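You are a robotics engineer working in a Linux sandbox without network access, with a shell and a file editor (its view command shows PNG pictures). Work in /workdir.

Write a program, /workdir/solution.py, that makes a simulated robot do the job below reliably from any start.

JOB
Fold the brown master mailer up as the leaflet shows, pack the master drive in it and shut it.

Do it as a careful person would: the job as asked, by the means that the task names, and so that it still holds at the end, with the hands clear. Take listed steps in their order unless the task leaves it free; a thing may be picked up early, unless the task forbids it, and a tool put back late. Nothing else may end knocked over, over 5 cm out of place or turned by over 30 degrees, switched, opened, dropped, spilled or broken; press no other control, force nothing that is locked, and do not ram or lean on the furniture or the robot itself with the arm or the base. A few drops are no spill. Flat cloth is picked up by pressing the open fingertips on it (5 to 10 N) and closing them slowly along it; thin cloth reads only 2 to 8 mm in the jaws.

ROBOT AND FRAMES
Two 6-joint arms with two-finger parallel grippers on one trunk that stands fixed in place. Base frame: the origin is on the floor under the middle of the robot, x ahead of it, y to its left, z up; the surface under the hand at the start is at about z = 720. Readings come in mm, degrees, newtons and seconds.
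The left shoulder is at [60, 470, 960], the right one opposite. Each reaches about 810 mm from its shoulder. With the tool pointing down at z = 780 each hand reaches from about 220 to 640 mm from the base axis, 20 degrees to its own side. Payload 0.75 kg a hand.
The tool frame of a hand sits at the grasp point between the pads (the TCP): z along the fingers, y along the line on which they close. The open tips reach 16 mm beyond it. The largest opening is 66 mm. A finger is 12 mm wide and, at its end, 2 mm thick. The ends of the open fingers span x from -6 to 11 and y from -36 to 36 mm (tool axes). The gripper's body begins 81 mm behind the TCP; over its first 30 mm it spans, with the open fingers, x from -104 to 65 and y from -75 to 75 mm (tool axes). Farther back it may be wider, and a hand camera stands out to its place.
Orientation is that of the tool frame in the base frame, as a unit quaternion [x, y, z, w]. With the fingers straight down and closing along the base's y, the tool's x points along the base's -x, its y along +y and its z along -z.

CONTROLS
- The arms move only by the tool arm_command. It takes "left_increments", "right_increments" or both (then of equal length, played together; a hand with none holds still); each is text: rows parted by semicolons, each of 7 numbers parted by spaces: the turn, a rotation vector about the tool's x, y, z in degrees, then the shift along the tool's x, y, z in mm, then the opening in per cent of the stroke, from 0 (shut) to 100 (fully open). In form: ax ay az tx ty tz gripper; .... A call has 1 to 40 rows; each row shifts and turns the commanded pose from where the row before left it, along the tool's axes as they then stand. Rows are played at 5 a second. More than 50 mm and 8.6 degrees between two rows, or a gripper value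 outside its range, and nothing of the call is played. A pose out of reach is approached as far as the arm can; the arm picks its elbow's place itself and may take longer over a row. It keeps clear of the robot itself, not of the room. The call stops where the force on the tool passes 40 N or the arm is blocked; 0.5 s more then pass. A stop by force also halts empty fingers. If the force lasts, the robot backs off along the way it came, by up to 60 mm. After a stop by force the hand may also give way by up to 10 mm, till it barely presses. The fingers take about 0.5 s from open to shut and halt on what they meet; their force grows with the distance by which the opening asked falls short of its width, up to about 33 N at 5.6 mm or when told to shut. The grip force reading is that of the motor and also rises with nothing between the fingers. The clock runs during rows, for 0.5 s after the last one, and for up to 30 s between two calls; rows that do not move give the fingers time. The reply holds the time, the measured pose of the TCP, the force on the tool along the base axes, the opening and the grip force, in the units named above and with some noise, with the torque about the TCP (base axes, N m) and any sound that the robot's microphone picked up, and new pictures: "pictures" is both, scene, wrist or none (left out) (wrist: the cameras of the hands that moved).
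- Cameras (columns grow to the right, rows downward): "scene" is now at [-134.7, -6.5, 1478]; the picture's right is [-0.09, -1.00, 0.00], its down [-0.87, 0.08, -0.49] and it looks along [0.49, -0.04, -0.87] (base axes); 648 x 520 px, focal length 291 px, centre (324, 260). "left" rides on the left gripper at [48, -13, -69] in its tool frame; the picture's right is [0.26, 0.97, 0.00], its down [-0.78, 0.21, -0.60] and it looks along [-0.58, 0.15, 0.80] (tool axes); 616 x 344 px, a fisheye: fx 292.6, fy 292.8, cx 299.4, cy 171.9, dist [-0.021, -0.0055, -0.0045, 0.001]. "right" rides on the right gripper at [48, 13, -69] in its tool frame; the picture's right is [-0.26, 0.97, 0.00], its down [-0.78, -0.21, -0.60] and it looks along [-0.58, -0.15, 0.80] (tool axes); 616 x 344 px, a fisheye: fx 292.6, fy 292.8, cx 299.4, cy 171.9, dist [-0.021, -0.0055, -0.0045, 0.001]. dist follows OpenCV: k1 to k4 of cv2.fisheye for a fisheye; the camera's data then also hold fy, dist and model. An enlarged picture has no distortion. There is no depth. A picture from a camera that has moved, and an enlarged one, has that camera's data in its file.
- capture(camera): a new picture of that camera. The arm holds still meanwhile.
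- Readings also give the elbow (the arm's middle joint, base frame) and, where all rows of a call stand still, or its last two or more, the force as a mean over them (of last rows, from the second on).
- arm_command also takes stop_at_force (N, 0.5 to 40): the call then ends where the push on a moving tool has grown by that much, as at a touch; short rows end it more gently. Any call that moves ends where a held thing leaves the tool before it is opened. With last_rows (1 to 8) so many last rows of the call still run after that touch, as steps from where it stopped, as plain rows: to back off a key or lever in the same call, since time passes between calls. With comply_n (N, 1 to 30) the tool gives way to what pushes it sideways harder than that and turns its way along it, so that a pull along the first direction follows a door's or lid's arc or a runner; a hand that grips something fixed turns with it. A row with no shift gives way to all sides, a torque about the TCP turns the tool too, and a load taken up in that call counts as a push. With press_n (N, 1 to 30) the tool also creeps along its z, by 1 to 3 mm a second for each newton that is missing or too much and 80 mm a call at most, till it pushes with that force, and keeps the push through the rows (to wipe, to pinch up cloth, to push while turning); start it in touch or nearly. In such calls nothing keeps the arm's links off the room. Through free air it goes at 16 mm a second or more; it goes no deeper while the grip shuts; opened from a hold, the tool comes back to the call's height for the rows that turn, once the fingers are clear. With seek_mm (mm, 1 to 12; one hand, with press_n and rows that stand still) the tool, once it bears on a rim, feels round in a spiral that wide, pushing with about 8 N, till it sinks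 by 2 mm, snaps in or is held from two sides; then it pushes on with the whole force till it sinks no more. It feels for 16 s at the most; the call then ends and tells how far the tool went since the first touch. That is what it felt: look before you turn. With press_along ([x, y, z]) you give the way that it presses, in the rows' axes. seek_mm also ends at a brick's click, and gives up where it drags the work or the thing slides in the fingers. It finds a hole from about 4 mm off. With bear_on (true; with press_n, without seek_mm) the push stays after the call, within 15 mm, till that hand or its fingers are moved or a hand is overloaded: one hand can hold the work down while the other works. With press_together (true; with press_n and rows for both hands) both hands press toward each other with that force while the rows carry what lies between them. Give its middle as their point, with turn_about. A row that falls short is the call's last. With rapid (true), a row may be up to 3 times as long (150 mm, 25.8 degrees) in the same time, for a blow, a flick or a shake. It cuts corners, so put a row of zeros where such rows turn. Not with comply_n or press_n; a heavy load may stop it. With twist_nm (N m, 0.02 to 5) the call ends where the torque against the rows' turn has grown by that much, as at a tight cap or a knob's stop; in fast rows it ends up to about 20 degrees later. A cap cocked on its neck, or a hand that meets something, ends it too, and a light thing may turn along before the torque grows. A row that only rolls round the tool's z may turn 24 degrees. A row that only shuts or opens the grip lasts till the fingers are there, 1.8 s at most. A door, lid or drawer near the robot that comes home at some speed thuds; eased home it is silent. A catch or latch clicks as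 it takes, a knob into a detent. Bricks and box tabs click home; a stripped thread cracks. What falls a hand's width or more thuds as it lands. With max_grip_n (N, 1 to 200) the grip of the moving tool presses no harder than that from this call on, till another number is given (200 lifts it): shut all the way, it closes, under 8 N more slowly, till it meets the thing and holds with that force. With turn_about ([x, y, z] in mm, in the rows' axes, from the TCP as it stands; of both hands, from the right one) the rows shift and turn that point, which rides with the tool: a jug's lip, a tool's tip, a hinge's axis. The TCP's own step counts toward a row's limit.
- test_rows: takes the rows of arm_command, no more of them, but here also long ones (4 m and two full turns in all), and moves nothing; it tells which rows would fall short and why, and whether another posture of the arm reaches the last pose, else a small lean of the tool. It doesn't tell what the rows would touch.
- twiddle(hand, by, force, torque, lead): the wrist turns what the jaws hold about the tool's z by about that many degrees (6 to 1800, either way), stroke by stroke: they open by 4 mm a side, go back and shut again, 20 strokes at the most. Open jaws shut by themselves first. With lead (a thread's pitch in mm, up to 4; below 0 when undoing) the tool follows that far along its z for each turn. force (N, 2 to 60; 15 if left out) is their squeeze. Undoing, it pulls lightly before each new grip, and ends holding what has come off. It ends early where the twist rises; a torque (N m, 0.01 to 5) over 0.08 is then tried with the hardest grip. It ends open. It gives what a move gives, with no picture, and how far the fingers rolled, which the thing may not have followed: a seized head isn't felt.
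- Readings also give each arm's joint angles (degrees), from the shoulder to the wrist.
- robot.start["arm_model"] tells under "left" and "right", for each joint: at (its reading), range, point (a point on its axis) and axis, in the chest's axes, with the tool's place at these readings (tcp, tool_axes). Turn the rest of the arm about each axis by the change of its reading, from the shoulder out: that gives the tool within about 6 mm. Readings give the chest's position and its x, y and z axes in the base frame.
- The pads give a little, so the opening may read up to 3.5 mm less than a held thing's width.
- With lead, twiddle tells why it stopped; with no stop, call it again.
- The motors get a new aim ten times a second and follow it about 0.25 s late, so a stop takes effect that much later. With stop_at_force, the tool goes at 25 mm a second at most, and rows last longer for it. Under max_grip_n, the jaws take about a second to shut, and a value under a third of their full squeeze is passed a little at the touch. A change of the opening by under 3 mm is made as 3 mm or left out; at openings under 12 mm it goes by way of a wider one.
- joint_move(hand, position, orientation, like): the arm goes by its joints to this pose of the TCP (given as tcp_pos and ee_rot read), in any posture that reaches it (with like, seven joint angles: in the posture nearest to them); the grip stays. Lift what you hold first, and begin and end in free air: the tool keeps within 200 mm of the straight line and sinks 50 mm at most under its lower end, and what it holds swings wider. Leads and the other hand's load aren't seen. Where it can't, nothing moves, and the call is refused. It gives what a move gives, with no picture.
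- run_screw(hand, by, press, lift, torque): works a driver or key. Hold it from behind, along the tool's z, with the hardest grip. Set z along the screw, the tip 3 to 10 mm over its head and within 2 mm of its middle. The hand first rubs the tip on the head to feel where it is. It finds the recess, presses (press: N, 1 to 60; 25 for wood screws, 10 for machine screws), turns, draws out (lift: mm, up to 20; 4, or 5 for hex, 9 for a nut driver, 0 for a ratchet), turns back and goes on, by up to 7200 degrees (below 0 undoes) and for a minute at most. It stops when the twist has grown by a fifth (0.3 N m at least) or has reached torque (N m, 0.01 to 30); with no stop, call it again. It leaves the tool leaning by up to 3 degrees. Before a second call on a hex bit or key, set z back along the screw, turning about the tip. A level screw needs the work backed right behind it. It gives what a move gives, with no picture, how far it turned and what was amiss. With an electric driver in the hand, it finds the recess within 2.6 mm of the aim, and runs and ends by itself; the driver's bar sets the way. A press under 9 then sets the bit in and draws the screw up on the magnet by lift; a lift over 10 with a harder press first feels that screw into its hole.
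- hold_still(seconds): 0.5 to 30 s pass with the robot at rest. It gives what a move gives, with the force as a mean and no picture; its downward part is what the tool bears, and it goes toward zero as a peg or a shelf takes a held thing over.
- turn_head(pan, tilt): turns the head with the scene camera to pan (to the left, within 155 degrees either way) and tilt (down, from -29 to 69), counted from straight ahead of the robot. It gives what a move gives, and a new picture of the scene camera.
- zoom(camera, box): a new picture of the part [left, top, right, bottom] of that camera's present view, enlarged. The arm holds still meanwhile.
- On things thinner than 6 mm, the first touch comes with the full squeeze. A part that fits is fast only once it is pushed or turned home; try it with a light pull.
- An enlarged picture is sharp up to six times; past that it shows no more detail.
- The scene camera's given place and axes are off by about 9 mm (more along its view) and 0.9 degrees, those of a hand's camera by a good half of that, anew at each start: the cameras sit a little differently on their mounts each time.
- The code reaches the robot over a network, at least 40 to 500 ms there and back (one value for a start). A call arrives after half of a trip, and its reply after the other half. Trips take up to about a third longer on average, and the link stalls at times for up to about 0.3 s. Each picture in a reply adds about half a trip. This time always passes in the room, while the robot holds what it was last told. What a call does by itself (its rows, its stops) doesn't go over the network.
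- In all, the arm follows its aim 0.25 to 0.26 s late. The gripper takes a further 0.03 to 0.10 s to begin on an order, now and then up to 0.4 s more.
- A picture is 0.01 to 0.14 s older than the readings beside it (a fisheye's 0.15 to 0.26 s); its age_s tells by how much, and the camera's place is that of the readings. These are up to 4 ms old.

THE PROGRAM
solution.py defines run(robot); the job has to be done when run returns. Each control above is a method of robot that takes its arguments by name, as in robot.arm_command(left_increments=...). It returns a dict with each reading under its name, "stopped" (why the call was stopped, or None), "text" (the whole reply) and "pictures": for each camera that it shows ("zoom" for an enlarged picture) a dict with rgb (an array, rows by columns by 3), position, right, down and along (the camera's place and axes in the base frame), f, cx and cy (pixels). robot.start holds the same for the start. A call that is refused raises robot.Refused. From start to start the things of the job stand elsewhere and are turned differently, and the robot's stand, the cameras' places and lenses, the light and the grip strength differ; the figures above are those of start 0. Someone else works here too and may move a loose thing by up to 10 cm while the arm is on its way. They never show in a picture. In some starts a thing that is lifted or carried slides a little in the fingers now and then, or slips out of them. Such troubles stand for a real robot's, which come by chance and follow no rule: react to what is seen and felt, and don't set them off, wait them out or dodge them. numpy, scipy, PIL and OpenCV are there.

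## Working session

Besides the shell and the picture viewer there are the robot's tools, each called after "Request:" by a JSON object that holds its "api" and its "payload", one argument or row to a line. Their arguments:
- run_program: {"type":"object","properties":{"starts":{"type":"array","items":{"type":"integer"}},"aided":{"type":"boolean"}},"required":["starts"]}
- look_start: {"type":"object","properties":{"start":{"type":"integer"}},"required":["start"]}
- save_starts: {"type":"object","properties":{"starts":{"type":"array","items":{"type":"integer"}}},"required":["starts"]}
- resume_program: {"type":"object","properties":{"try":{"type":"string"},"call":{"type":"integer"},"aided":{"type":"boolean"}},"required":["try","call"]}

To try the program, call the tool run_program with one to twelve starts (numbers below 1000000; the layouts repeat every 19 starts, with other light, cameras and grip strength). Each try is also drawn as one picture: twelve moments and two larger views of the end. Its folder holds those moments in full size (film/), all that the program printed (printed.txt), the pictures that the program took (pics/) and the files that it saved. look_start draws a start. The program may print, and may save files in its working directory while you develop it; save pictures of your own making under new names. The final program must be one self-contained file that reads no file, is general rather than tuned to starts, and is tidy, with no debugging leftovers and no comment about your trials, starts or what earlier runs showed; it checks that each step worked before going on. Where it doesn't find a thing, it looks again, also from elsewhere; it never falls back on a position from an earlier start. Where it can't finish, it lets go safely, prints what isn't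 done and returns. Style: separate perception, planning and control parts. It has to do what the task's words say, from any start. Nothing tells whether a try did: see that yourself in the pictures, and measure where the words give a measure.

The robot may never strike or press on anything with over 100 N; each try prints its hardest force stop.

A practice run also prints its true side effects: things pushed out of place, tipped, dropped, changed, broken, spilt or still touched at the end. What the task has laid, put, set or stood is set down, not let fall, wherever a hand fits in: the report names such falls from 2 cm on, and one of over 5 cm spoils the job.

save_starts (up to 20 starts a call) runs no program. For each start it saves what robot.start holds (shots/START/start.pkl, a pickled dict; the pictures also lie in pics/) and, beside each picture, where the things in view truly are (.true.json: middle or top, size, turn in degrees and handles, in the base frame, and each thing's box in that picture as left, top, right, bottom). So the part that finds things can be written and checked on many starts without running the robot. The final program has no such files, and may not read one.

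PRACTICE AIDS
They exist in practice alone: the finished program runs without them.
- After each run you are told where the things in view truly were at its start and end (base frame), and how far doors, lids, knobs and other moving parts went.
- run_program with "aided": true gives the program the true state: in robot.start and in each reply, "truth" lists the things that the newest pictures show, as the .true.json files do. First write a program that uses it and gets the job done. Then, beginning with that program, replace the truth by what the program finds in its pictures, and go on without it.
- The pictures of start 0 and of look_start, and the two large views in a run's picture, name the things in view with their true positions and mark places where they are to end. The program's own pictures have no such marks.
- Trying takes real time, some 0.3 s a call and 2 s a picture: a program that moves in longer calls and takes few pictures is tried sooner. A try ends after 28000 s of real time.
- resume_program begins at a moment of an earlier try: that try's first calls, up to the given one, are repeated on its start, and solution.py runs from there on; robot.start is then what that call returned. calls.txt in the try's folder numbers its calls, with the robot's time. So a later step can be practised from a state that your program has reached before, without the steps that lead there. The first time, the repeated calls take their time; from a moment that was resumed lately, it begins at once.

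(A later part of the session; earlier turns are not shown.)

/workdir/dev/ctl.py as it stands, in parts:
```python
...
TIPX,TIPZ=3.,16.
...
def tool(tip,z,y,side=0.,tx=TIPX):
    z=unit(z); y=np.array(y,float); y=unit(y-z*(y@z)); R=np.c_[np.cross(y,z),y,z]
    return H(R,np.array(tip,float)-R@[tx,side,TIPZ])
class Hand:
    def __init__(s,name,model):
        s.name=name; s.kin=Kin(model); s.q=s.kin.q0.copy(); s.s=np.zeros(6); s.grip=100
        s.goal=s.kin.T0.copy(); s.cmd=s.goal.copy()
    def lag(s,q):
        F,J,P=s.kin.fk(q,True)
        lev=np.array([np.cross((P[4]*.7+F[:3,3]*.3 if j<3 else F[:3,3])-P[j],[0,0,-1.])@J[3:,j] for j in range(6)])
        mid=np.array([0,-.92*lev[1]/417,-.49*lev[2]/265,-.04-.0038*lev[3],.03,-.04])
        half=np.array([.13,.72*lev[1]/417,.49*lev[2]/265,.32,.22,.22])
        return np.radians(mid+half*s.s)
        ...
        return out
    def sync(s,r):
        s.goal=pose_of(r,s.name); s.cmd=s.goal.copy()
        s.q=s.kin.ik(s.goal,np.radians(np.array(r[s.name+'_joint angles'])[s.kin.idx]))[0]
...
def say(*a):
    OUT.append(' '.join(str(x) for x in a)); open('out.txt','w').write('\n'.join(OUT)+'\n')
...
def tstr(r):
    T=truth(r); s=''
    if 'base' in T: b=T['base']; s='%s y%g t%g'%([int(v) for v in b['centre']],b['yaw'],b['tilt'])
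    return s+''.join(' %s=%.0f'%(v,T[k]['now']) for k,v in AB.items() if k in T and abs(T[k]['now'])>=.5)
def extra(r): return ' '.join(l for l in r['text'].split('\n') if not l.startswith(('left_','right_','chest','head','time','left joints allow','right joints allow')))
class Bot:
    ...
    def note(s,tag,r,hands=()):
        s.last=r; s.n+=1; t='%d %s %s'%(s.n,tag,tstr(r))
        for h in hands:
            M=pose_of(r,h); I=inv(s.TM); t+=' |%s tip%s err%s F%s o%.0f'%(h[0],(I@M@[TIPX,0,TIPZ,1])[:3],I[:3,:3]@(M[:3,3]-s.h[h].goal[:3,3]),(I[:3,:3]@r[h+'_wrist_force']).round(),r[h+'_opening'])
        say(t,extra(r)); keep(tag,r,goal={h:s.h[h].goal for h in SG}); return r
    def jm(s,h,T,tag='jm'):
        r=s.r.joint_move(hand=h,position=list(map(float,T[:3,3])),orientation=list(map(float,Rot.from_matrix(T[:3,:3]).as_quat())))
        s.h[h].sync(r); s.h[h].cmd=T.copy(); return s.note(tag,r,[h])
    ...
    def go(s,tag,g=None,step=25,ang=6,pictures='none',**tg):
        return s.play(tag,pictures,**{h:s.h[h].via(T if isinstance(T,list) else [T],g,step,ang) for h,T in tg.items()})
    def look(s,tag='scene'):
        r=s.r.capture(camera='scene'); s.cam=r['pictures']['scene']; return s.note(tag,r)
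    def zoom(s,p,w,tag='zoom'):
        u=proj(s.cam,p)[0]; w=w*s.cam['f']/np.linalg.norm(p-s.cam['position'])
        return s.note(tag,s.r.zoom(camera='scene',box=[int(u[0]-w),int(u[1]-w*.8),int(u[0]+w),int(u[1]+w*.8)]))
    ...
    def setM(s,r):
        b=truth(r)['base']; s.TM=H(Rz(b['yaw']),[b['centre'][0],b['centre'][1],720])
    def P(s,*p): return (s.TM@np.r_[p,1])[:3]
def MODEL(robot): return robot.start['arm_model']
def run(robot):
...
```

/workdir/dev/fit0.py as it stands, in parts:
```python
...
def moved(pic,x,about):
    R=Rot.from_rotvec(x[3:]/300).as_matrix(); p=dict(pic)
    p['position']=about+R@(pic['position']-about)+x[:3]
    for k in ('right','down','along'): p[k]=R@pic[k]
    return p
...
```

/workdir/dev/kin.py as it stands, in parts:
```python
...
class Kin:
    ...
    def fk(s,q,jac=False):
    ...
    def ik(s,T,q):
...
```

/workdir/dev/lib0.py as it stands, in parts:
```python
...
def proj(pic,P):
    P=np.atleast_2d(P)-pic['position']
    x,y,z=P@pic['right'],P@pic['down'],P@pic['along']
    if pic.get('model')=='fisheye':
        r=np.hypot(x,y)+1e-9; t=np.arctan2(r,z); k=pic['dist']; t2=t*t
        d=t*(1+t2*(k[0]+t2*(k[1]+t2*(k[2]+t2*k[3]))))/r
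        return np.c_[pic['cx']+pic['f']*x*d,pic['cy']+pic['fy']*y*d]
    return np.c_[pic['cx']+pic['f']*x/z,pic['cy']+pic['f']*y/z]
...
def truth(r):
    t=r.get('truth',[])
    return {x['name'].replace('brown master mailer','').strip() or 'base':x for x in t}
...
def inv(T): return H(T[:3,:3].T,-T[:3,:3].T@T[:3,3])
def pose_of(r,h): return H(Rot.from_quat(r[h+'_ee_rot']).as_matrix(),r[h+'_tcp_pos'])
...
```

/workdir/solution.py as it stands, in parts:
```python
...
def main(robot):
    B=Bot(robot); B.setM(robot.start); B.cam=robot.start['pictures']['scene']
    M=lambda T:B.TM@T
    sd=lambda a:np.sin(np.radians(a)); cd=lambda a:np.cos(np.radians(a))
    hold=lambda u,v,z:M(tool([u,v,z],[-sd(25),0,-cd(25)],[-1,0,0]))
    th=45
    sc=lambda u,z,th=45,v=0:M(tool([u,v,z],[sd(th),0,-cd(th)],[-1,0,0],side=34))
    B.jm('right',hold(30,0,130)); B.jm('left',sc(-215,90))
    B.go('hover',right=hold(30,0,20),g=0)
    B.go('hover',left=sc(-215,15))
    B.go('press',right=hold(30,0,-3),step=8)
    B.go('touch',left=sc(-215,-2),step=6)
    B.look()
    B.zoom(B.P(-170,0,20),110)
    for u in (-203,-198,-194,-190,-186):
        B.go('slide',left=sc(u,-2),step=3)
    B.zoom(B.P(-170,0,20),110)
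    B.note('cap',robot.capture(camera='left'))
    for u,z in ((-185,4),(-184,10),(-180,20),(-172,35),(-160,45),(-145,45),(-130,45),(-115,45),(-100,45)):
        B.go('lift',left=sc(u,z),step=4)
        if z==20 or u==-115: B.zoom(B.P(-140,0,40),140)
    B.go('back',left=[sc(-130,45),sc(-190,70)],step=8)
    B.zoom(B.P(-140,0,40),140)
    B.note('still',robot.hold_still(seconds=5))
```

```bash
cd /workdir; cat > dev/mon.py <<'E'
import sys,glob,cv2,numpy as np
d=sorted(glob.glob('/workdir/runs/'+sys.argv[1]+'*'))[-1]
fs=[f for f in sorted(glob.glob(d+'/pics/*.png')) if not f.split('/')[-1].startswith('000')]
if len(sys.argv)>2 and sys.argv[2]: fs=[f for f in fs if any(k in f.split('/')[-1] for k in sys.argv[2].split(','))]
if len(sys.argv)>3: fs=eval('fs['+sys.argv[3]+']')
n=3 if len(fs)<=9 else 4
w=520 if n==3 else 460; h=int(w*.8); ims=[]
for f in fs:
    im=cv2.imread(f); s=min(w/im.shape[1],h/im.shape[0]); im=cv2.resize(im,None,fx=s,fy=s,interpolation=cv2.INTER_AREA)
    o=np.zeros((h,w,3),np.uint8); o[:im.shape[0],:im.shape[1]]=im[:h,:w]; cv2.putText(o,f.split('/')[-1][:-4],(4,16),0,.55,(255,255,0),2); ims.append(o)
while len(ims)%n: ims.append(ims[0]*0)
cv2.imwrite('/workdir/pics/t.png',np.vstack([np.hstack(ims[i:i+n]) for i in range(0,len(ims),n)]))
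E
cat runs/006*/out.txt; python3 dev/mon.py 006
```

```text
1 jm [320, -19, 721] y-83 t0 |r tip[ 32.7  -0.7 127. ] err[0. 0. 0.] F[-1. -1.  2.] o66 
2 jm [320, -19, 721] y-83 t0 |l tip[-191.9   -3.4  106.7] err[0. 0. 0.] F[ 1.  3. -2.] o66 
3 hover [320, -19, 721] y-83 t0 |r tip[27.7  0.9 20.3] err[-2.3  0.9  0.3] F[ 2. -1.  2.] o0 
4 hover [320, -19, 721] y-83 t0 |l tip[-192.7   -1.    38.5] err[-1.7 -1.  -0.6] F[-0. -1.  1.] o66 
5 press [322, -16, 721] y-83 t0 |r tip[25.1  2.7  3.2] err[-4.7  2.6  6.1] F[ 4. -4. 14.] o0 
6 touch [322, -16, 721] y-83 t0 |l tip[-192.5    0.9   26.1] err[-1.7  0.9  3.9] F[-16.  -9.  27.] o65 
7 scene [322, -16, 721] y-83 t0 taken
8 zoom [322, -16, 721] y-83 t0 8.53 times; it has an f, cx and cy of its own
9 slide [322, -15, 721] y-84 t0 |l tip[-191.6    1.8   26.5] err[0. 0. 0.] F[ 0. -0.  0.] o66 stops so far: 1, the hardest at 46 N stopped in row 4 (left hand): the force on the tool passed its limit at 46 N (the readings are from after the stop); the commanded pose is now the measured one
10 slide [322, -15, 721] y-84 t0 |l tip[-182.1    8.8   25.7] err[-8.2  8.5  3.6] F[-20.  -9.  26.] o65 stops so far: 1, the hardest at 46 N
11 slide [322, -15, 721] y-84 t0 |l tip[-176.7   10.4   25.9] err[-6.8 10.   3.8] F[-6. -2.  4.] o66 stops so far: 1, the hardest at 46 N
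12 slide [324, -18, 721] y-84 t0 |l tip[-169.7   10.3   26.1] err[-3.8 10.   4. ] F[-8. -0.  8.] o66 stops so far: 1, the hardest at 46 N
13 slide [325, -24, 721] y-83 t0 |l tip[-163.3    8.5   26.1] err[-1.5  8.2  4. ] F[-6.  0. 10.] o66 stops so far: 1, the hardest at 46 N
14 zoom [325, -25, 722] y-83 t0 8.53 times; it has an f, cx and cy of its own
15 cap [326, -26, 721] y-83 t0 taken
16 lift [326, -27, 721] y-83 t0 |l tip[-159.8    2.2   30.6] err[1.1 2.1 2.5] F[ 1.  1. -3.] o66 stops so far: 1, the hardest at 46 N
17 lift [326, -27, 721] y-83 t0 |l tip[-159.4    2.4   37.1] err[0.5 2.2 3. ] F[ 0.  1. -3.] o66 stops so far: 1, the hardest at 46 N
18 lift [326, -27, 721] y-83 t0 |l tip[-156.2    1.9   45.5] err[-0.3  1.9  1.4] F[ 0. -0. -3.] o66 stops so far: 1, the hardest at 46 N
19 zoom [326, -27, 721] y-83 t0 6.58 times; it has an f, cx and cy of its own
20 lift [326, -27, 721] y-83 t0 |l tip[-146.6    2.    60.9] err[1.3 2.  1.8] F[-0. -0. -2.] o66 stops so far: 1, the hardest at 46 N
21 lift [326, -27, 721] y-83 t0 |l tip[-136.1    2.5   71.8] err[-0.2  2.5  2.7] F[-0.  1. -2.] o66 stops so far: 1, the hardest at 46 N
22 lift [326, -27, 721] y-83 t0 |l tip[-120.2    2.    71.9] err[0.7 2.  2.8] F[-3. -1.  2.] o66 stops so far: 1, the hardest at 46 N
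23 lift [326, -27, 721] y-83 t0 |l tip[-104.7    3.3   71.9] err[1.2 3.2 2.8] F[-1. -1.  2.] o66 stops so far: 1, the hardest at 46 N
24 lift [326, -27, 721] y-83 t0 |l tip[-88.1   2.7  72. ] err[2.8 2.6 2.9] F[-3. -2.  1.] o66 stops so far: 1, the hardest at 46 N
25 zoom [326, -27, 721] y-83 t0 6.58 times; it has an f, cx and cy of its own
26 lift [326, -27, 721] y-83 t0 |l tip[-75.1   1.9  71.5] err[0.8 1.8 2.4] F[-3. -0.  1.] o66 stops so far: 1, the hardest at 46 N
27 back [326, -27, 721] y-83 t0 |l tip[-164.6    1.1   96.3] err[1.4 1.1 2.2] F[ 2.  2. -3.] o66 stops so far: 1, the hardest at 46 N
28 zoom [326, -27, 721] y-83 t0 6.58 times; it has an f, cx and cy of its own
29 still [326, -27, 721] y-83 t0 stops so far: 1, the hardest at 46 N
```

View /workdir/pics/t.png

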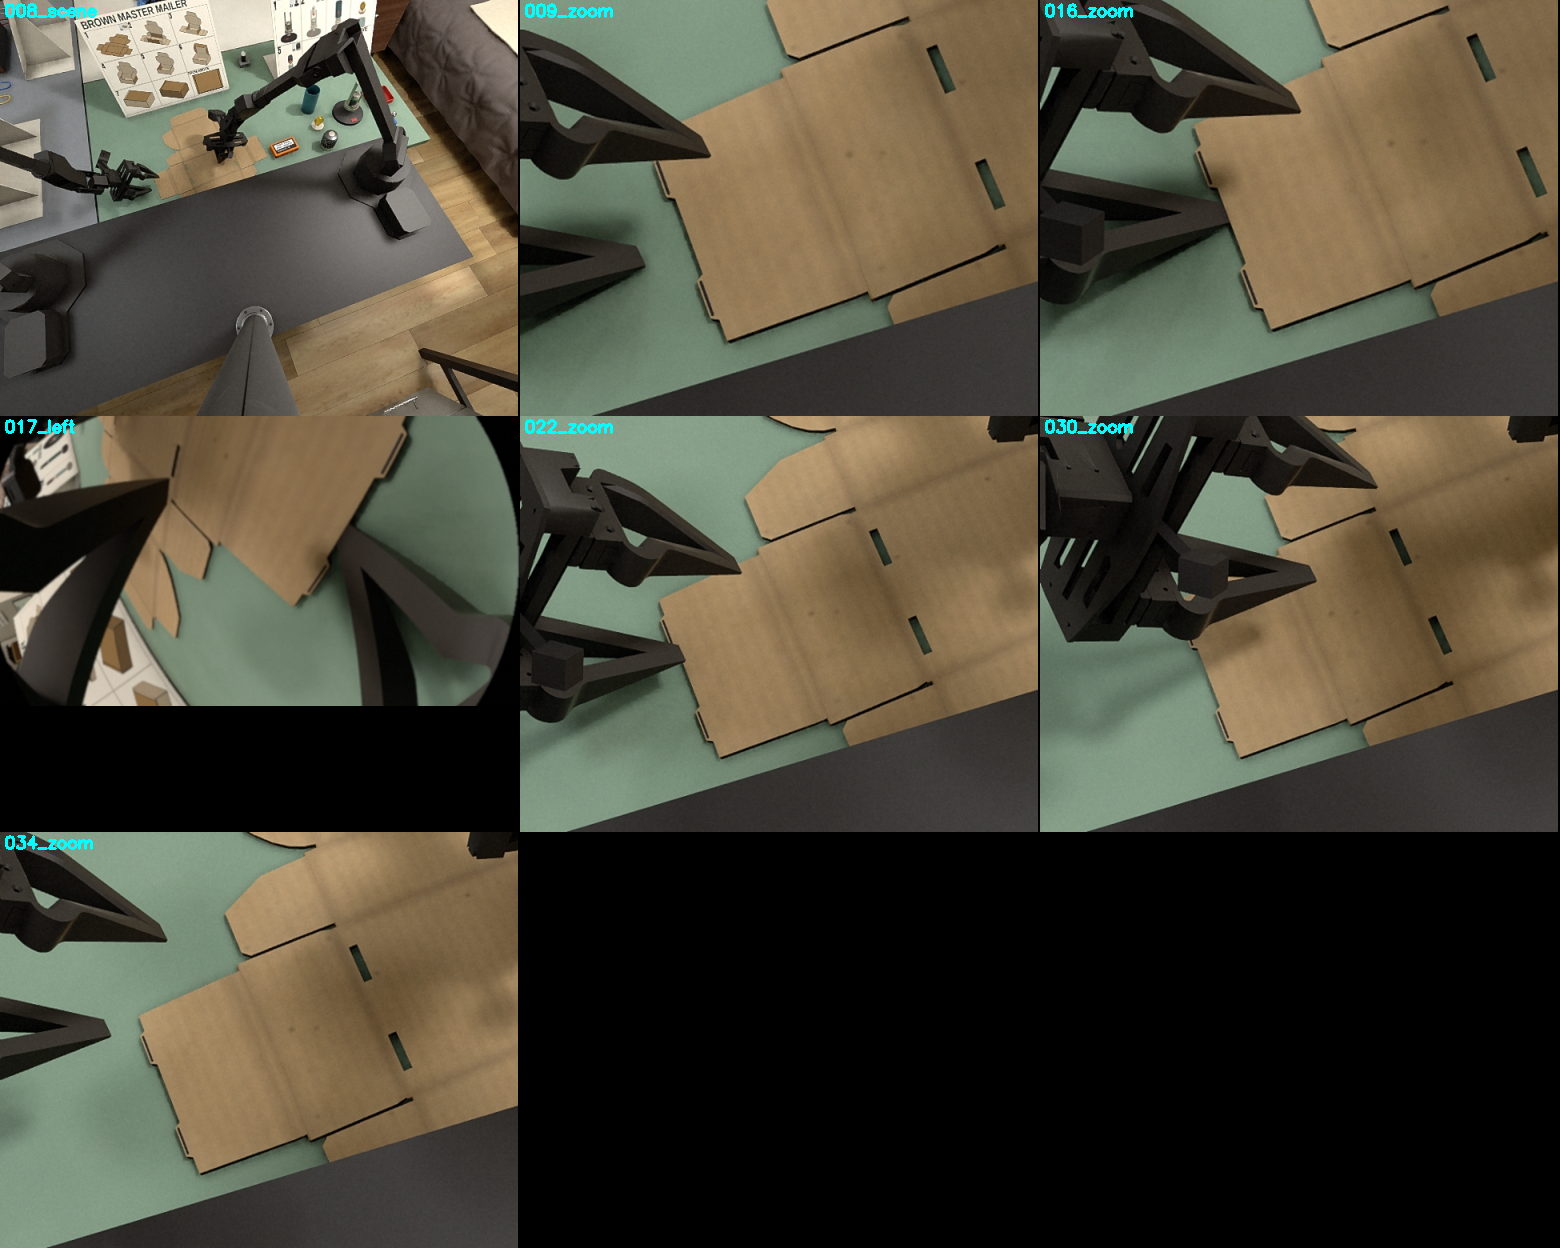

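```bash
cd /workdir; python3 - <<'E'
s=open('dev/ctl.py').read()
s=s.replace("'right joints allow')","'right joints allow','stops so far','taken')")
s=s.replace("(I@M@[TIPX,0,TIPZ,1])[:3]","(I@M@[TIPX,s.h[h].side,TIPZ,1])[:3]").replace("s.grip=100\n","s.grip=100; s.side=0\n")
s=s.replace("def MODEL","sd=lambda a:np.sin(np.radians(a)); cd=lambda a:np.cos(np.radians(a))\ndef MODEL")
s=s.replace("    def P(s,*p)","    def tip(s,h): return (inv(s.TM)@pose_of(s.last,h)@[TIPX,s.h[h].side,TIPZ,1])[:3]\n    def P(s,*p)")
open('dev/ctl.py','w').write(s)
E
cat > dev/e5.py <<'E'
def main(robot):
    B=Bot(robot); B.setM(robot.start); B.cam=robot.start['pictures']['scene']
    M=lambda T:B.TM@T
    hold=lambda u,v,z:M(tool([u,v,z],[-sd(25),0,-cd(25)],[-1,0,0]))
    sc=lambda u,z,th=45,v=0:M(tool([u,v,z],[sd(th),0,-cd(th)],[-1,0,0],side=B.L.side))
    B.L.side=34
    B.jm('right',hold(30,0,130)); B.jm('left',sc(-215,90))
    B.go('hover',right=hold(30,0,20),g=0)
    B.go('press',right=hold(30,0,-6),step=8)
    B.look()
    for th,g,push in ((45,100,8),(20,0,8),(45,100,16),(10,100,12)):
        B.setM(B.last); B.L.side=34 if g else 1.5
        if th==10: B.L.side=34
        say('---',th,g,push)
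        B.go('hover',left=sc(-212,15,th),g=g)
        B.go('touch',left=sc(-212,0,th),step=5); z0=B.tip('left')[2]
        B.go('slide',left=[sc(-209,z0,th),sc(-197+push,z0,th)],step=3)
        B.note('zl',robot.zoom(camera='left',box=[330,90,470,200] if g else [250,70,390,180]))
        for du,dz in ((2,2),(3,5),(4,10),(8,25)):
            B.go('lift',left=sc(-197+push+du,z0+dz,th),step=2.5)
        T=truth(B.last)
        if T['left outer wall']['now']+T['left inner wall']['now']>5: break
        B.go('up',left=sc(-215,30,th))
    B.zoom(B.P(-140,0,40),140)
E
cat dev/lib0.py dev/kin.py dev/ctl.py dev/e5.py > solution.py
```

```text
(no output)
```

Request:
{"api": "run_program", "payload": {
  "starts": [14],
  "aided": true
}}

```text
start 14: the program ran to its end; ended at 70 s after 42 calls; force stops 1, the hardest at 40 N; side effects: master box is still touched; picture: runs/007_start14/film.png
truly, at the start (base frame, mm): brown master mailer middle [320.0, -19.0, 721.0], turned -83.0 degrees; master drive middle [306.0, -287.0, 730.0], turned -85.0 degrees; brown master mailer inside top [324.0, -19.0, 723.0], turned -83.0 degrees; brown master mailer right inner wall middle [340.0, -192.0, 721.0], turned to 0.0 degrees (shut 90.0, open 0.0); brown master mailer right wall top middle [337.0, -163.0, 721.0], turned to 0.0 degrees (shut 90.0, open 0.0); brown master mailer right outer wall middle [333.0, -133.0, 721.0], turned to -0.0 degrees (shut 90.0, open 0.0); brown master mailer right front ear middle [252.0, -137.0, 721.0], turned to -0.0 degrees (shut 90.0, open 0.0); microphone grille middle [270.0, -445.0, 753.0], turned -90.0 degrees; brown master mailer left outer wall middle [307.0, 95.0, 721.0], turned to -0.0 degrees (shut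 90.0, open 0.0); brown master mailer right back ear middle [414.0, -118.0, 721.0], turned to 0.0 degrees (shut 90.0, open 0.0); brown master mailer left front ear middle [226.0, 80.0, 721.0], turned to -0.0 degrees (shut 90.0, open 0.0); brown master mailer front wall middle [238.0, -29.0, 721.0], turned to 0.0 degrees (shut 90.0, open 0.0); microphone sleeve middle [450.0, -445.0, 768.0], turned -90.0 degrees; brown master mailer left wall top middle [303.0, 125.0, 721.0], turned to 0.0 degrees (shut 90.0, open 0.0); microphone capsule middle [360.0, -445.0, 745.0], turned -90.0 degrees; brown master mailer left inner wall middle [300.0, 154.0, 721.0], turned to 0.0 degrees (shut 90.0, open 0.0)
truly, at the end (base frame, mm): brown master mailer middle [326.0, -19.0, 721.0], turned -84.0 degrees; master drive middle [306.0, -287.0, 730.0], turned -85.0 degrees; brown master mailer inside top [330.0, -19.0, 723.0], turned -84.0 degrees; brown master mailer left inner wall middle [309.0, 154.0, 722.0], turned to 0.8 degrees (shut 90.0, open 0.0); brown master mailer left wall top middle [311.0, 125.0, 722.0], turned to 0.7 degrees (shut 90.0, open 0.0); brown master mailer right outer wall middle [337.0, -133.0, 722.0], turned to 0.0 degrees (shut 90.0, open 0.0); brown master mailer back wall middle [408.0, -11.0, 721.0], turned to -0.0 degrees (shut 90.0, open 0.0); brown master mailer left outer wall middle [314.0, 95.0, 721.0], turned to -0.0 degrees (shut 90.0, open 0.0); brown master mailer front wall middle [243.0, -27.0, 722.0], turned to 0.1 degrees (shut 90.0, open 0.0); brown master mailer right back ear middle [418.0, -120.0, 722.0], turned to 0.0 degrees (shut 90.0, open 0.0); brown master mailer right wall top middle [340.0, -163.0, 722.0], turned to -0.0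 degrees (shut 90.0, open 0.0); brown master mailer right front ear middle [255.0, -136.0, 722.0], turned to 0.0 degrees (shut 90.0, open 0.0); brown master mailer left back ear middle [396.0, 98.0, 722.0], turned to 0.0 degrees (shut 90.0, open 0.0); brown master mailer left front ear middle [234.0, 82.0, 722.0], turned to -0.0 degrees (shut 90.0, open 0.0); brown master mailer right inner wall middle [343.0, -192.0, 722.0], turned to -0.0 degrees (shut 90.0, open 0.0); brown master mailer lid middle [489.0, -3.0, 721.0], turned to -0.0 degrees (shut 90.0, open 0.0)
truly, parts that move: brown master mailer right inner wall turns from 90 (shut) to 0 (open) degrees: 0 at the start, 0 to 0 on the way, -0 at the end; brown master mailer right wall top turns from 90 (shut) to 0 (open) degrees: 0 at the start, 0 to 0 on the way, -0 at the end; brown master mailer right outer wall turns from 90 (shut) to 0 (open) degrees: -0 at the start, -0 to -0 on the way, 0 at the end; brown master mailer right front ear turns from 90 (shut) to 0 (open) degrees: -0 at the start, -0 to -0 on the way, 0 at the end; brown master mailer left outer wall turns from 90 (shut) to 0 (open) degrees: -0 at the start, -0 to 1.2 on the way, -0 at the end; brown master mailer right back ear turns from 90 (shut) to 0 (open) degrees: 0 at the start, 0 to 0 on the way, 0 at the end; brown master mailer left front ear turns from 90 (shut) to 0 (open) degrees: -0 at the start, -0 to -0 on the way, -0 at the end; brown master mailer front wall turns from 90 (shut) to 0 (open) degrees: 0 at the start, 0 to 0.1 on the way, 0.1 at the end
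```

```bash
cd /workdir; cat runs/007*/out.txt; python3 dev/mon.py 007
```

```text
1 jm [320, -19, 721] y-83 t0 |r tip[ 32.4  -0.7 126.9] err[0. 0. 0.] F[-1. -1.  2.] o66 
2 jm [320, -19, 721] y-83 t0 |l tip[-216.5   -4.2   82.6] err[0. 0. 0.] F[ 1.  3. -2.] o66 
3 hover [320, -19, 721] y-83 t0 |r tip[28.1  0.4 19.8] err[-1.9  0.5 -0.2] F[ 2. -2.  2.] o0 
4 press [322, -14, 721] y-84 t0 |r tip[24.3  3.2  3. ] err[-5.4  3.1  8.9] F[ 5. -4. 16.] o0 
5 scene [322, -14, 721] y-84 t0 
--- 45 100 8
6 hover [323, -14, 721] y-84 t0 |l tip[-213.7    1.    12.6] err[-1.6  1.2 -2.5] F[-1. -2.  2.] o66 
7 touch [323, -14, 721] y-84 t0 |l tip[-213.5    1.4    1.8] err[-1.7  1.8  1.8] F[-11.  -6.  19.] o66 
8 slide [323, -14, 721] y-84 t0 |l tip[-201.4    2.     2.2] err[0. 0. 0.] F[0. 0. 0.] o66 stopped in row 9 (left hand): the force on the tool passed its limit at 40 N (the readings are from after the stop); the commanded pose is now the measured one
9 zl [323, -14, 721] y-84 t0 3.60 times; it has an f, cx and cy of its own
10 lift [324, -15, 721] y-84 t0 |l tip[-191.3    4.5    4.1] err[-4.1  4.5  0.2] F[-6. -2.  2.] o66 
11 lift [325, -17, 721] y-84 t0 lo=1 lt=1 li=1 |l tip[-188.7    6.5    7.7] err[-2.6  6.3  0.8] F[-2. -0. -3.] o66 
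12 lift [326, -19, 721] y-84 t0 lo=1 lt=1 li=1 |l tip[-182.7    2.7   14.4] err[2.2 2.2 2.6] F[ 1.  1. -3.] o66 
13 lift [326, -19, 721] y-84 t0 lo=1 lt=1 li=1 |l tip[-180.3    1.5   28.4] err[0.8 1.2 1.5] F[-0.  0. -3.] o66 
14 up [326, -19, 721] y-84 t0 lo=1 lt=1 li=1 |l tip[-213.     0.7   33. ] err[1.8 0.2 3.1] F[ 1.  1. -2.] o66 
--- 20 0 8
15 hover [326, -19, 721] y-84 t0 lo=1 lt=1 li=1 |l tip[-210.     2.7   18.6] err[1.9 2.6 3.6] F[-2. -2.  2.] o0 
16 touch [326, -19, 721] y-84 t0 lo=1 lt=1 li=1 |l tip[-209.9    3.3    3.9] err[2.  3.1 4. ] F[-1. -1.  2.] o0 
17 slide [326, -19, 721] y-84 t0 lo=1 lt=1 li=1 |l tip[-187.5    3.2    8.4] err[1.4 3.1 4.5] F[-1. -2.  1.] o0 
18 zl [326, -19, 721] y-84 t0 lo=1 lt=1 li=1 4.09 times; it has an f, cx and cy of its own
19 lift [326, -19, 721] y-84 t0 lo=1 lt=1 li=1 |l tip[-184.8    3.7    9.7] err[2.1 3.6 3.7] F[ 1.  1. -2.] o0 
20 lift [326, -19, 721] y-84 t0 lo=1 lt=1 li=1 |l tip[-184.5    4.    12. ] err[1.5 4.  3. ] F[-0. -0. -3.] o0 
21 lift [326, -19, 721] y-84 t0 lo=1 lt=1 li=1 |l tip[-182.5    4.7   18.4] err[2.4 4.5 4.4] F[ 0.  0. -2.] o0 
22 lift [326, -19, 721] y-84 t0 lo=1 lt=1 li=1 |l tip[-178.6    2.4   32.5] err[2.3 2.3 3.5] F[ 1.  1. -2.] o0 
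23 up [326, -19, 721] y-84 t0 lo=1 lt=1 li=1 |l tip[-212.7    2.7   33.8] err[2.1 2.5 3.8] F[ 2.  3. -1.] o0 
--- 45 100 16
24 hover [326, -19, 721] y-84 t0 lo=1 lt=1 li=1 |l tip[-210.8    1.9   19.3] err[1.1 1.6 4.3] F[0. 1. 2.] o66 
25 touch [326, -19, 721] y-84 t0 lo=1 lt=1 li=1 |l tip[-211.8    1.4    3.9] err[-0.2  1.2  4. ] F[-1. -1.  1.] o66 
26 slide [326, -19, 721] y-84 t0 lt=1 li=1 |l tip[-180.5    2.4    6.7] err[0.4 2.2 2.8] F[-2. -1.  1.] o66 
27 zl [326, -19, 721] y-84 t0 lt=1 li=1 3.60 times; it has an f, cx and cy of its own
28 lift [326, -19, 721] y-84 t0 lt=1 li=1 |l tip[-178.7    1.2    8.5] err[0.4 1.1 2.5] F[-1.  1. -2.] o66 
29 lift [326, -19, 721] y-84 t0 lt=1 li=1 |l tip[-177.5    1.2   11.7] err[0.6 1.  2.7] F[-0. -0. -3.] o66 
30 lift [326, -19, 721] y-84 t0 lt=1 li=1 |l tip[-175.9    2.4   16.7] err[1.  2.1 2.8] F[ 0.  1. -3.] o66 
31 lift [326, -19, 721] y-84 t0 lt=1 li=1 |l tip[-172.6    2.3   33. ] err[0.4 2.  4.1] F[-0.  1. -3.] o66 
32 up [326, -19, 721] y-84 t0 lt=1 li=1 |l tip[-214.1    0.5   31.7] err[0.8 0.1 1.7] F[ 1.  1. -2.] o66 
--- 10 100 12
33 hover [326, -19, 721] y-84 t0 lt=1 li=1 |l tip[-211.2    2.4   18.9] err[0.7 2.2 4.1] F[-3. -1.  1.] o66 
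34 touch [326, -19, 721] y-84 t0 lt=1 li=1 |l tip[-209.5    1.7    4.3] err[2.2 1.3 4.7] F[-1. -2.  2.] o66 
35 slide [326, -19, 721] y-84 t0 lt=1 li=1 |l tip[-184.4    2.6    7.8] err[0.5 2.4 3.7] F[-3. -1.  1.] o66 
36 zl [326, -19, 721] y-84 t0 lt=1 li=1 3.60 times; it has an f, cx and cy of its own
37 lift [326, -19, 721] y-84 t0 lt=1 li=1 |l tip[-182.5    1.6    8.9] err[0.5 1.2 2.8] F[-0. -1. -2.] o66 
38 lift [326, -19, 721] y-84 t0 lt=1 li=1 |l tip[-181.2    2.4   12. ] err[0.7 2.1 2.9] F[ 0. -0. -4.] o66 
39 lift [326, -19, 721] y-84 t0 lt=1 li=1 |l tip[-180.     2.6   18. ] err[0.9 2.2 3.9] F[-0.  0. -2.] o66 
40 lift [326, -19, 721] y-84 t0 lt=1 li=1 |l tip[-176.9    3.2   34.2] err[-0.1  3.   5.2] F[-1. -0. -3.] o66 
41 up [326, -19, 721] y-84 t0 lt=1 li=1 |l tip[-213.7    1.    33.6] err[1.1 0.8 3.9] F[ 2.  2. -3.] o66 
42 zoom [326, -19, 721] y-84 t0 lt=1 li=1 6.67 times; it has an f, cx and cy of its own
```

View /workdir/pics/t.png

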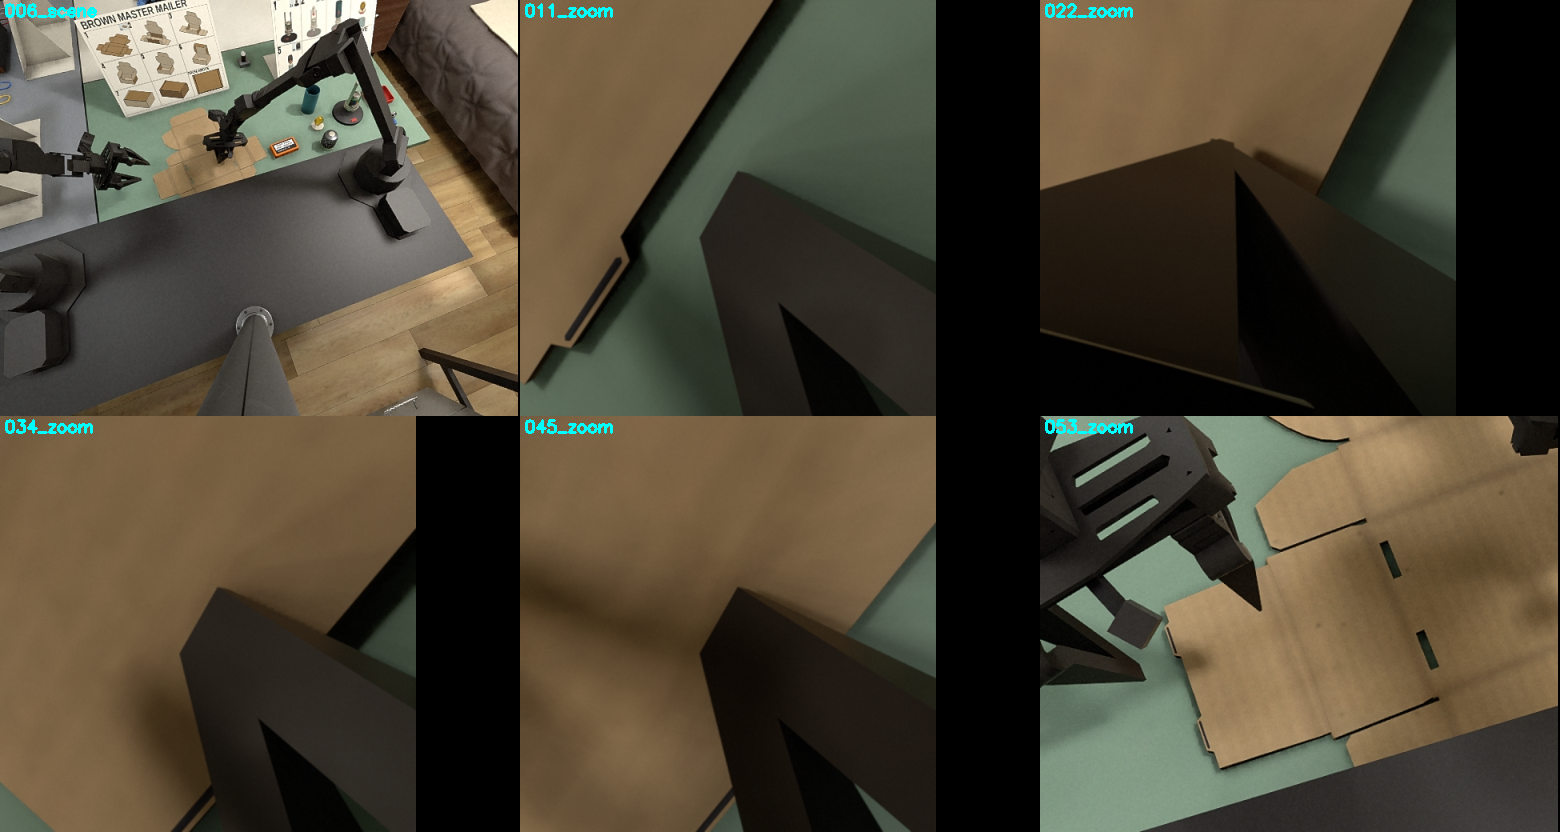

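```bash
cd /workdir; cat > dev/plat.py <<'E'
exec(open('dev/fit0.py').read())
from scipy.ndimage import map_coordinates
for s in range(19):
    d=pickle.load(open(f'shots/{s}/start.pkl','rb')); pic=d['pictures']['scene']; v=pic['rgb'].astype(float).sum(2)
    xs=np.arange(100,330,1.); e=[]
    for y in range(-150,300,25):
        q=proj(pic,np.c_[xs,xs*0+y,xs*0+720]); p=map_coordinates(v,[q[:,1]-.5,q[:,0]-.5],order=1); e.append(xs[np.argmax(p[4:]-p[:-4])+2])
    x=np.median(e); c=pic['position']
    print(s,c,d['head pan, tilt'],'f',pic['f'],'shadow x',x,' edge x if top 833/800: %.0f %.0f'%tuple(c[0]+(x-c[0])*(c[2]-z)/(c[2]-720) for z in (833,800)))
L=pickle.load(open('runs/004_start12/log.pkl','rb')); he=pickle.load(open('dev/he_004_start12.pkl','rb'))
pics=[r for t,r in L if t.startswith('pic')]; ims=[]
for i in (5,6,11,13):
    r=pics[i]; pic=moved(r['pictures']['left'],he[i][2],pose_of(r,'left')[:3,3]); im=cv2.resize(pic['rgb'],None,fx=1.3,fy=1.3); im=(255*(im/255.)**.6).astype(np.uint8)
    for (x,z,c) in ((150,720,(255,0,0)),(100,720,(255,0,255)),(167,833,(0,0,255)),(167,800,(0,255,255))):
        q=proj(pic,np.c_[np.full(30,x),np.linspace(-200,400,30),np.full(30,z)])*1.3
        for a in q: cv2.circle(im,tuple(a.astype(int)),2,c,-1)
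    ims.append(im); print(pic['position'])
cv2.imwrite('pics/t.png',np.vstack([np.hstack(ims[:2]),np.hstack(ims[2:])])[...,::-1])
L=pickle.load(open('runs/007_start14/log.pkl','rb'))
for t,r in L[8:28]:
    T=truth(r); print(t,r['time'],[T[k]['now'] for k in ('left outer wall','left wall top','left inner wall')],end='; ')
E
python3 dev/plat.py
```

```text
0 [-134.7   -6.5 1478. ] [-5.2, 60.3] f 290.8 shadow x 218.5  edge x if top 833/800: 166 181
1 [-124.4    0.5 1489.1] [0.3, 52.3] f 292.8 shadow x 252.0  edge x if top 833/800: 197 213
2 [-148.8   16.8 1468.3] [16.0, 68.8] f 248.9 shadow x 252.0  edge x if top 833/800: 191 209
3 [-129.1   -9.1 1484. ] [-6.7, 55.8] f 245.2 shadow x 243.0  edge x if top 833/800: 188 204
4 [-146.7   -5.7 1468.2] [-5.5, 68.8] f 276.6 shadow x 232.0  edge x if top 833/800: 175 192
5 [-136.3    6.5 1476.5] [5.3, 61.6] f 287.9 shadow x 230.0  edge x if top 833/800: 175 191
6 [-137.2   -8.1 1475.9] [-6.6, 62.0] f 276.7 shadow x 227.0  edge x if top 833/800: 173 188
7 [-123.6    5.9 1490.2] [4.0, 51.5] f 256.7 shadow x 229.0  edge x if top 833/800: 177 192
8 [-119.6    5.8 1495.7] [3.7, 47.8] f 264.9 shadow x 248.5  edge x if top 833/800: 195 211
9 [-146.4   -0.4 1468.3] [-0.4, 68.8] f 242.7 shadow x 249.0  edge x if top 833/800: 189 207
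10 [-148.5   25.3 1470.5] [23.3, 66.7] f 265.2 shadow x 226.5  edge x if top 833/800: 170 187
11 [-146.7   -5.3 1468.2] [-5.1, 68.8] f 262.9 shadow x 219.5  edge x if top 833/800: 164 180
12 [-121.5  -19.2 1495.7] [-12.7, 47.7] f 336.5 shadow x 218.0  edge x if top 833/800: 169 183
13 [-130.9  -13.  1482.7] [-9.8, 56.8] f 313.7 shadow x 237.0  edge x if top 833/800: 182 198
14 [-149.8  -19.9 1468.3] [-19.2, 68.8] f 299.1 shadow x 247.0  edge x if top 833/800: 187 205
15 [-136.4   13.1 1477.3] [10.5, 60.9] f 325.3 shadow x 237.0  edge x if top 833/800: 181 198
16 [-148.3   15.2 1468.2] [14.5, 68.8] f 263.6 shadow x 236.0  edge x if top 833/800: 178 195
17 [-122.    15.3 1493.8] [10.2, 49.0] f 257.8 shadow x 229.0  edge x if top 833/800: 178 193
18 [-133.4   22.5 1482.4] [16.9, 57.0] f 287.4 shadow x 233.0  edge x if top 833/800: 179 195
[319.3  18.  898.9]
[343.8   8.9 937.8]
[290.4 160.3 912. ]
[356.1 251.5 915.5]Traceback (most recent call last):
  File "/workdir/dev/plat.py", line 21, in <module>
    T=truth(r); print(t,r['time'],[T[k]['now'] for k in ('left outer wall','left wall top','left inner wall')],end='; ')
                        ~^^^^^^^^
KeyError: 'time'
```

View /workdir/pics/t.png

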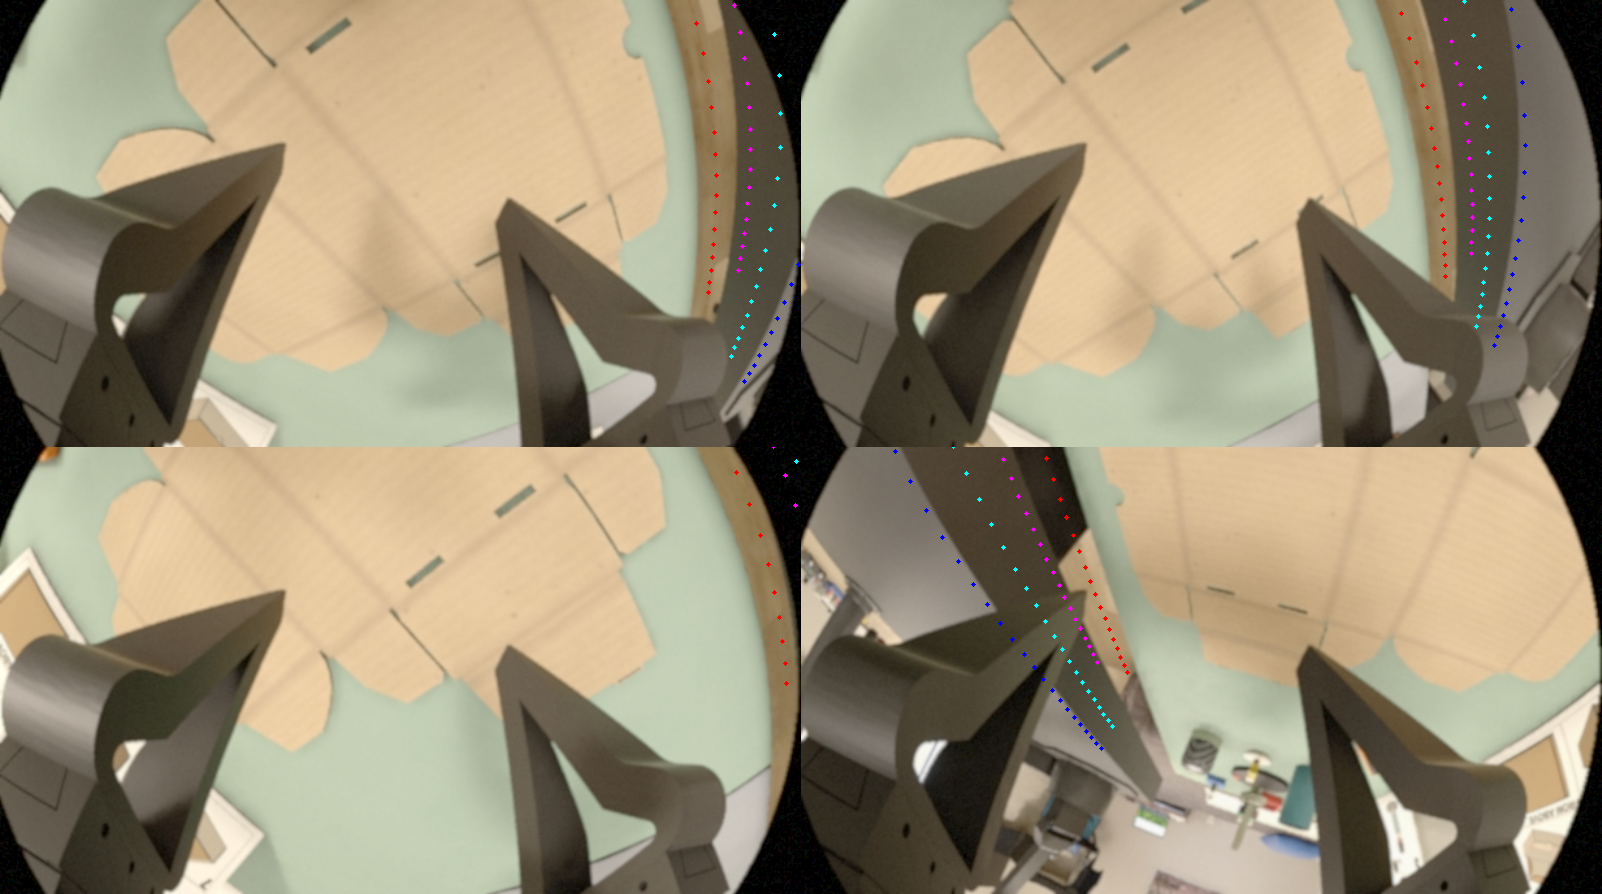

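```bash
cd /workdir; python3 - <<'E'
s=open('dev/ctl.py').read()
s=s.replace("    def sync(s,r):","""    def anchor(s,r,gain=1.):
        q=s.kin.ik(pose_of(r,s.name),s.q)[0]; q=s.q+gain*(q-s.q)
        s.cmd=s.kin.fk(q+s.lag(q)); s.q=q; s.goal=s.kin.fk(q)
    def sync(s,r):""")
s=s.replace("t='%d %s %s'%(s.n,tag,tstr(r))","t='%d %.0f/%.0f %s %s'%(s.n,r.get('time',0),time.time()-T00,tag,tstr(r))").replace("OUT=[]","OUT=[]; T00=time.time()")
s=s.replace("' %s=%.0f'%(v,T[k]['now'])","(' %s=%.0f' if abs(T[k]['now'])>10 else ' %s=%.1f')%(v,T[k]['now'])")
s=s.replace("('left_','right_','chest'","('left_','right_','chest'").replace("say(t,extra(r))","say(t,'' if 'of its own' in r['text'] else extra(r))")
open('dev/ctl.py','w').write(s)
E
cat > dev/e6.py <<'E'
def main(robot):
    B=Bot(robot); B.setM(robot.start); B.cam=robot.start['pictures']['scene']
    M=lambda T:B.TM@T
    hold=lambda u,v,z:M(tool([u,v,z],[-sd(25),0,-cd(25)],[-1,0,0]))
    sc=lambda u,z,th=45,v=0:M(tool([u,v,z],[sd(th),0,-cd(th)],[-1,0,0],side=B.L.side))
    B.L.side=34; B.L.grip=100
    B.jm('right',hold(30,0,130)); B.jm('left',sc(-205,90,20))
    B.go('hover',right=hold(30,0,20),g=0)
    B.go('press',right=hold(30,0,-6),step=8)
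    B.look()
    def edge():
        T=truth(B.last); a=np.cumsum([T[k]['now'] for k in ('left outer wall','left wall top','left inner wall')]); l=np.array([52.9,6.9,49])
        p=inv(B.TM)@np.r_[T['left outer wall']['pivot'],1]
        return p[0]-l@cd(a),l@sd(a)
    for th,push in ((20,7),(20,12),(35,8)):
        B.setM(B.last); say('---',th,push)
        B.go('hover',left=sc(-204,15,th)); B.L.anchor(B.last)
        B.go('touch',left=sc(-204,-1,th),step=5); z0=B.tip('left')[2]
        B.go('slide',left=[sc(-202,z0-1,th),sc(-197+push,z0-1,th)],step=3)
        for du,dz in ((1,2),(1,5),(1.5,9),(2.5,14)):
            B.go('lift',left=sc(-197+push+du,z0+dz,th),step=2.5); say('   edge %.1f %.1f'%edge())
        if edge()[1]>5: break
        B.go('up',left=sc(-210,25,th))
    B.zoom(B.P(-150,0,20),120)
    B.go('off',left=sc(-212,z0+14,th),step=5); say('   edge %.1f %.1f'%edge())
    B.note('still',robot.hold_still(seconds=2)); say('   edge %.1f %.1f'%edge())
    if edge()[1]<2.5: return
    B.go('low',left=[sc(-212,12,45),sc(-210,z0+.5,45)],step=5)
    B.go('under',left=sc(-188,z0+.5,45),step=4); say('   edge %.1f %.1f'%edge())
    for a,back in ((20,1),(45,1),(75,0),(90,1)):
        pts=[sc(-88-92*cd(x),z0+92*sd(x),45) for x in np.arange(max(5,a-25),a+1,5)]
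        B.go('fold%d'%a,left=pts,step=10); say('   edge %.1f %.1f'%edge())
        if back:
            B.go('relax',left=pts[::-1],step=10)
    B.zoom(B.P(-120,0,50),140)
    B.go('away',left=sc(-215,60,45),step=10)
    B.note('still',robot.hold_still(seconds=3))
E
cat dev/lib0.py dev/kin.py dev/ctl.py dev/e6.py > solution.py
```

```text
(no output)
```

Request:
{"api": "run_program", "payload": {
  "starts": [14],
  "aided": true
}}

```text
start 14: the program ran to its end; ended at 25 s after 15 calls; force stops 0; side effects: master box is still touched; picture: runs/008_start14/film.png
truly, at the start (base frame, mm): brown master mailer middle [320.0, -19.0, 721.0], turned -83.0 degrees; master drive middle [306.0, -287.0, 730.0], turned -85.0 degrees; brown master mailer inside top [324.0, -19.0, 723.0], turned -83.0 degrees; brown master mailer right inner wall middle [340.0, -192.0, 721.0], turned to 0.0 degrees (shut 90.0, open 0.0); brown master mailer right wall top middle [337.0, -163.0, 721.0], turned to 0.0 degrees (shut 90.0, open 0.0); brown master mailer right outer wall middle [333.0, -133.0, 721.0], turned to -0.0 degrees (shut 90.0, open 0.0); brown master mailer right front ear middle [252.0, -137.0, 721.0], turned to -0.0 degrees (shut 90.0, open 0.0); microphone grille middle [270.0, -445.0, 753.0], turned -90.0 degrees; brown master mailer left outer wall middle [307.0, 95.0, 721.0], turned to -0.0 degrees (shut 90.0, open 0.0); brown master mailer right back ear middle [414.0, -118.0, 721.0], turned to 0.0 degrees (shut 90.0, open 0.0); brown master mailer left front ear middle [226.0, 80.0, 721.0], turned to -0.0 degrees (shut 90.0, open 0.0); brown master mailer front wall middle [238.0, -29.0, 721.0], turned to 0.0 degrees (shut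 90.0, open 0.0); microphone sleeve middle [450.0, -445.0, 768.0], turned -90.0 degrees; brown master mailer left wall top middle [303.0, 125.0, 721.0], turned to 0.0 degrees (shut 90.0, open 0.0); microphone capsule middle [360.0, -445.0, 745.0], turned -90.0 degrees; brown master mailer left inner wall middle [300.0, 154.0, 721.0], turned to 0.0 degrees (shut 90.0, open 0.0)
truly, at the end (base frame, mm): brown master mailer middle [325.0, -15.0, 721.0], turned -84.0 degrees; master drive middle [306.0, -287.0, 730.0], turned -85.0 degrees; brown master mailer inside top [329.0, -14.0, 723.0], turned -84.0 degrees; brown master mailer left inner wall middle [306.0, 159.0, 723.0], turned to 0.5 degrees (shut 90.0, open 0.0); brown master mailer left wall top middle [309.0, 129.0, 722.0], turned to 0.4 degrees (shut 90.0, open 0.0); brown master mailer left outer wall middle [313.0, 100.0, 722.0], turned to 0.7 degrees (shut 90.0, open 0.0); brown master mailer right outer wall middle [337.0, -129.0, 722.0], turned to 0.1 degrees (shut 90.0, open 0.0); brown master mailer back wall middle [407.0, -6.0, 722.0], turned to 0.0 degrees (shut 90.0, open 0.0); brown master mailer front wall middle [242.0, -23.0, 722.0], turned to 0.1 degrees (shut 90.0, open 0.0); brown master mailer right back ear middle [418.0, -115.0, 722.0], turned to 0.0 degrees (shut 90.0, open 0.0); brown master mailer right wall top middle [340.0, -159.0, 722.0], turned to -0.0 degrees (shut 90.0, open 0.0); brown master mailer right front ear middle [255.0, -132.0, 722.0], turned to 0.0 degrees (shut 90.0, open 0.0); brown master mailer left back ear middle [394.0, 103.0, 722.0], turned to 0.0 degrees (shut 90.0, open 0.0); brown master mailer left front ear middle [232.0, 86.0, 722.0], turned to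 -0.0 degrees (shut 90.0, open 0.0); brown master mailer right inner wall middle [343.0, -188.0, 722.0], turned to -0.0 degrees (shut 90.0, open 0.0); brown master mailer lid middle [488.0, 3.0, 722.0], turned to -0.0 degrees (shut 90.0, open 0.0)
truly, parts that move: brown master mailer right inner wall turns from 90 (shut) to 0 (open) degrees: 0 at the start, 0 to 0 on the way, -0 at the end; brown master mailer right wall top turns from 90 (shut) to 0 (open) degrees: 0 at the start, 0 to 0 on the way, -0 at the end; brown master mailer right outer wall turns from 90 (shut) to 0 (open) degrees: -0 at the start, -0 to 0.1 on the way, 0.1 at the end; brown master mailer right front ear turns from 90 (shut) to 0 (open) degrees: -0 at the start, -0 to -0 on the way, 0 at the end; brown master mailer left outer wall turns from 90 (shut) to 0 (open) degrees: -0 at the start, -0 to 2 on the way, 0.7 at the end; brown master mailer right back ear turns from 90 (shut) to 0 (open) degrees: 0 at the start, 0 to 0 on the way, 0 at the end; brown master mailer left front ear turns from 90 (shut) to 0 (open) degrees: -0 at the start, -0 to -0 on the way, -0 at the end; brown master mailer front wall turns from 90 (shut) to 0 (open) degrees: 0 at the start, 0 to 0.1 on the way, 0.1 at the end
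```

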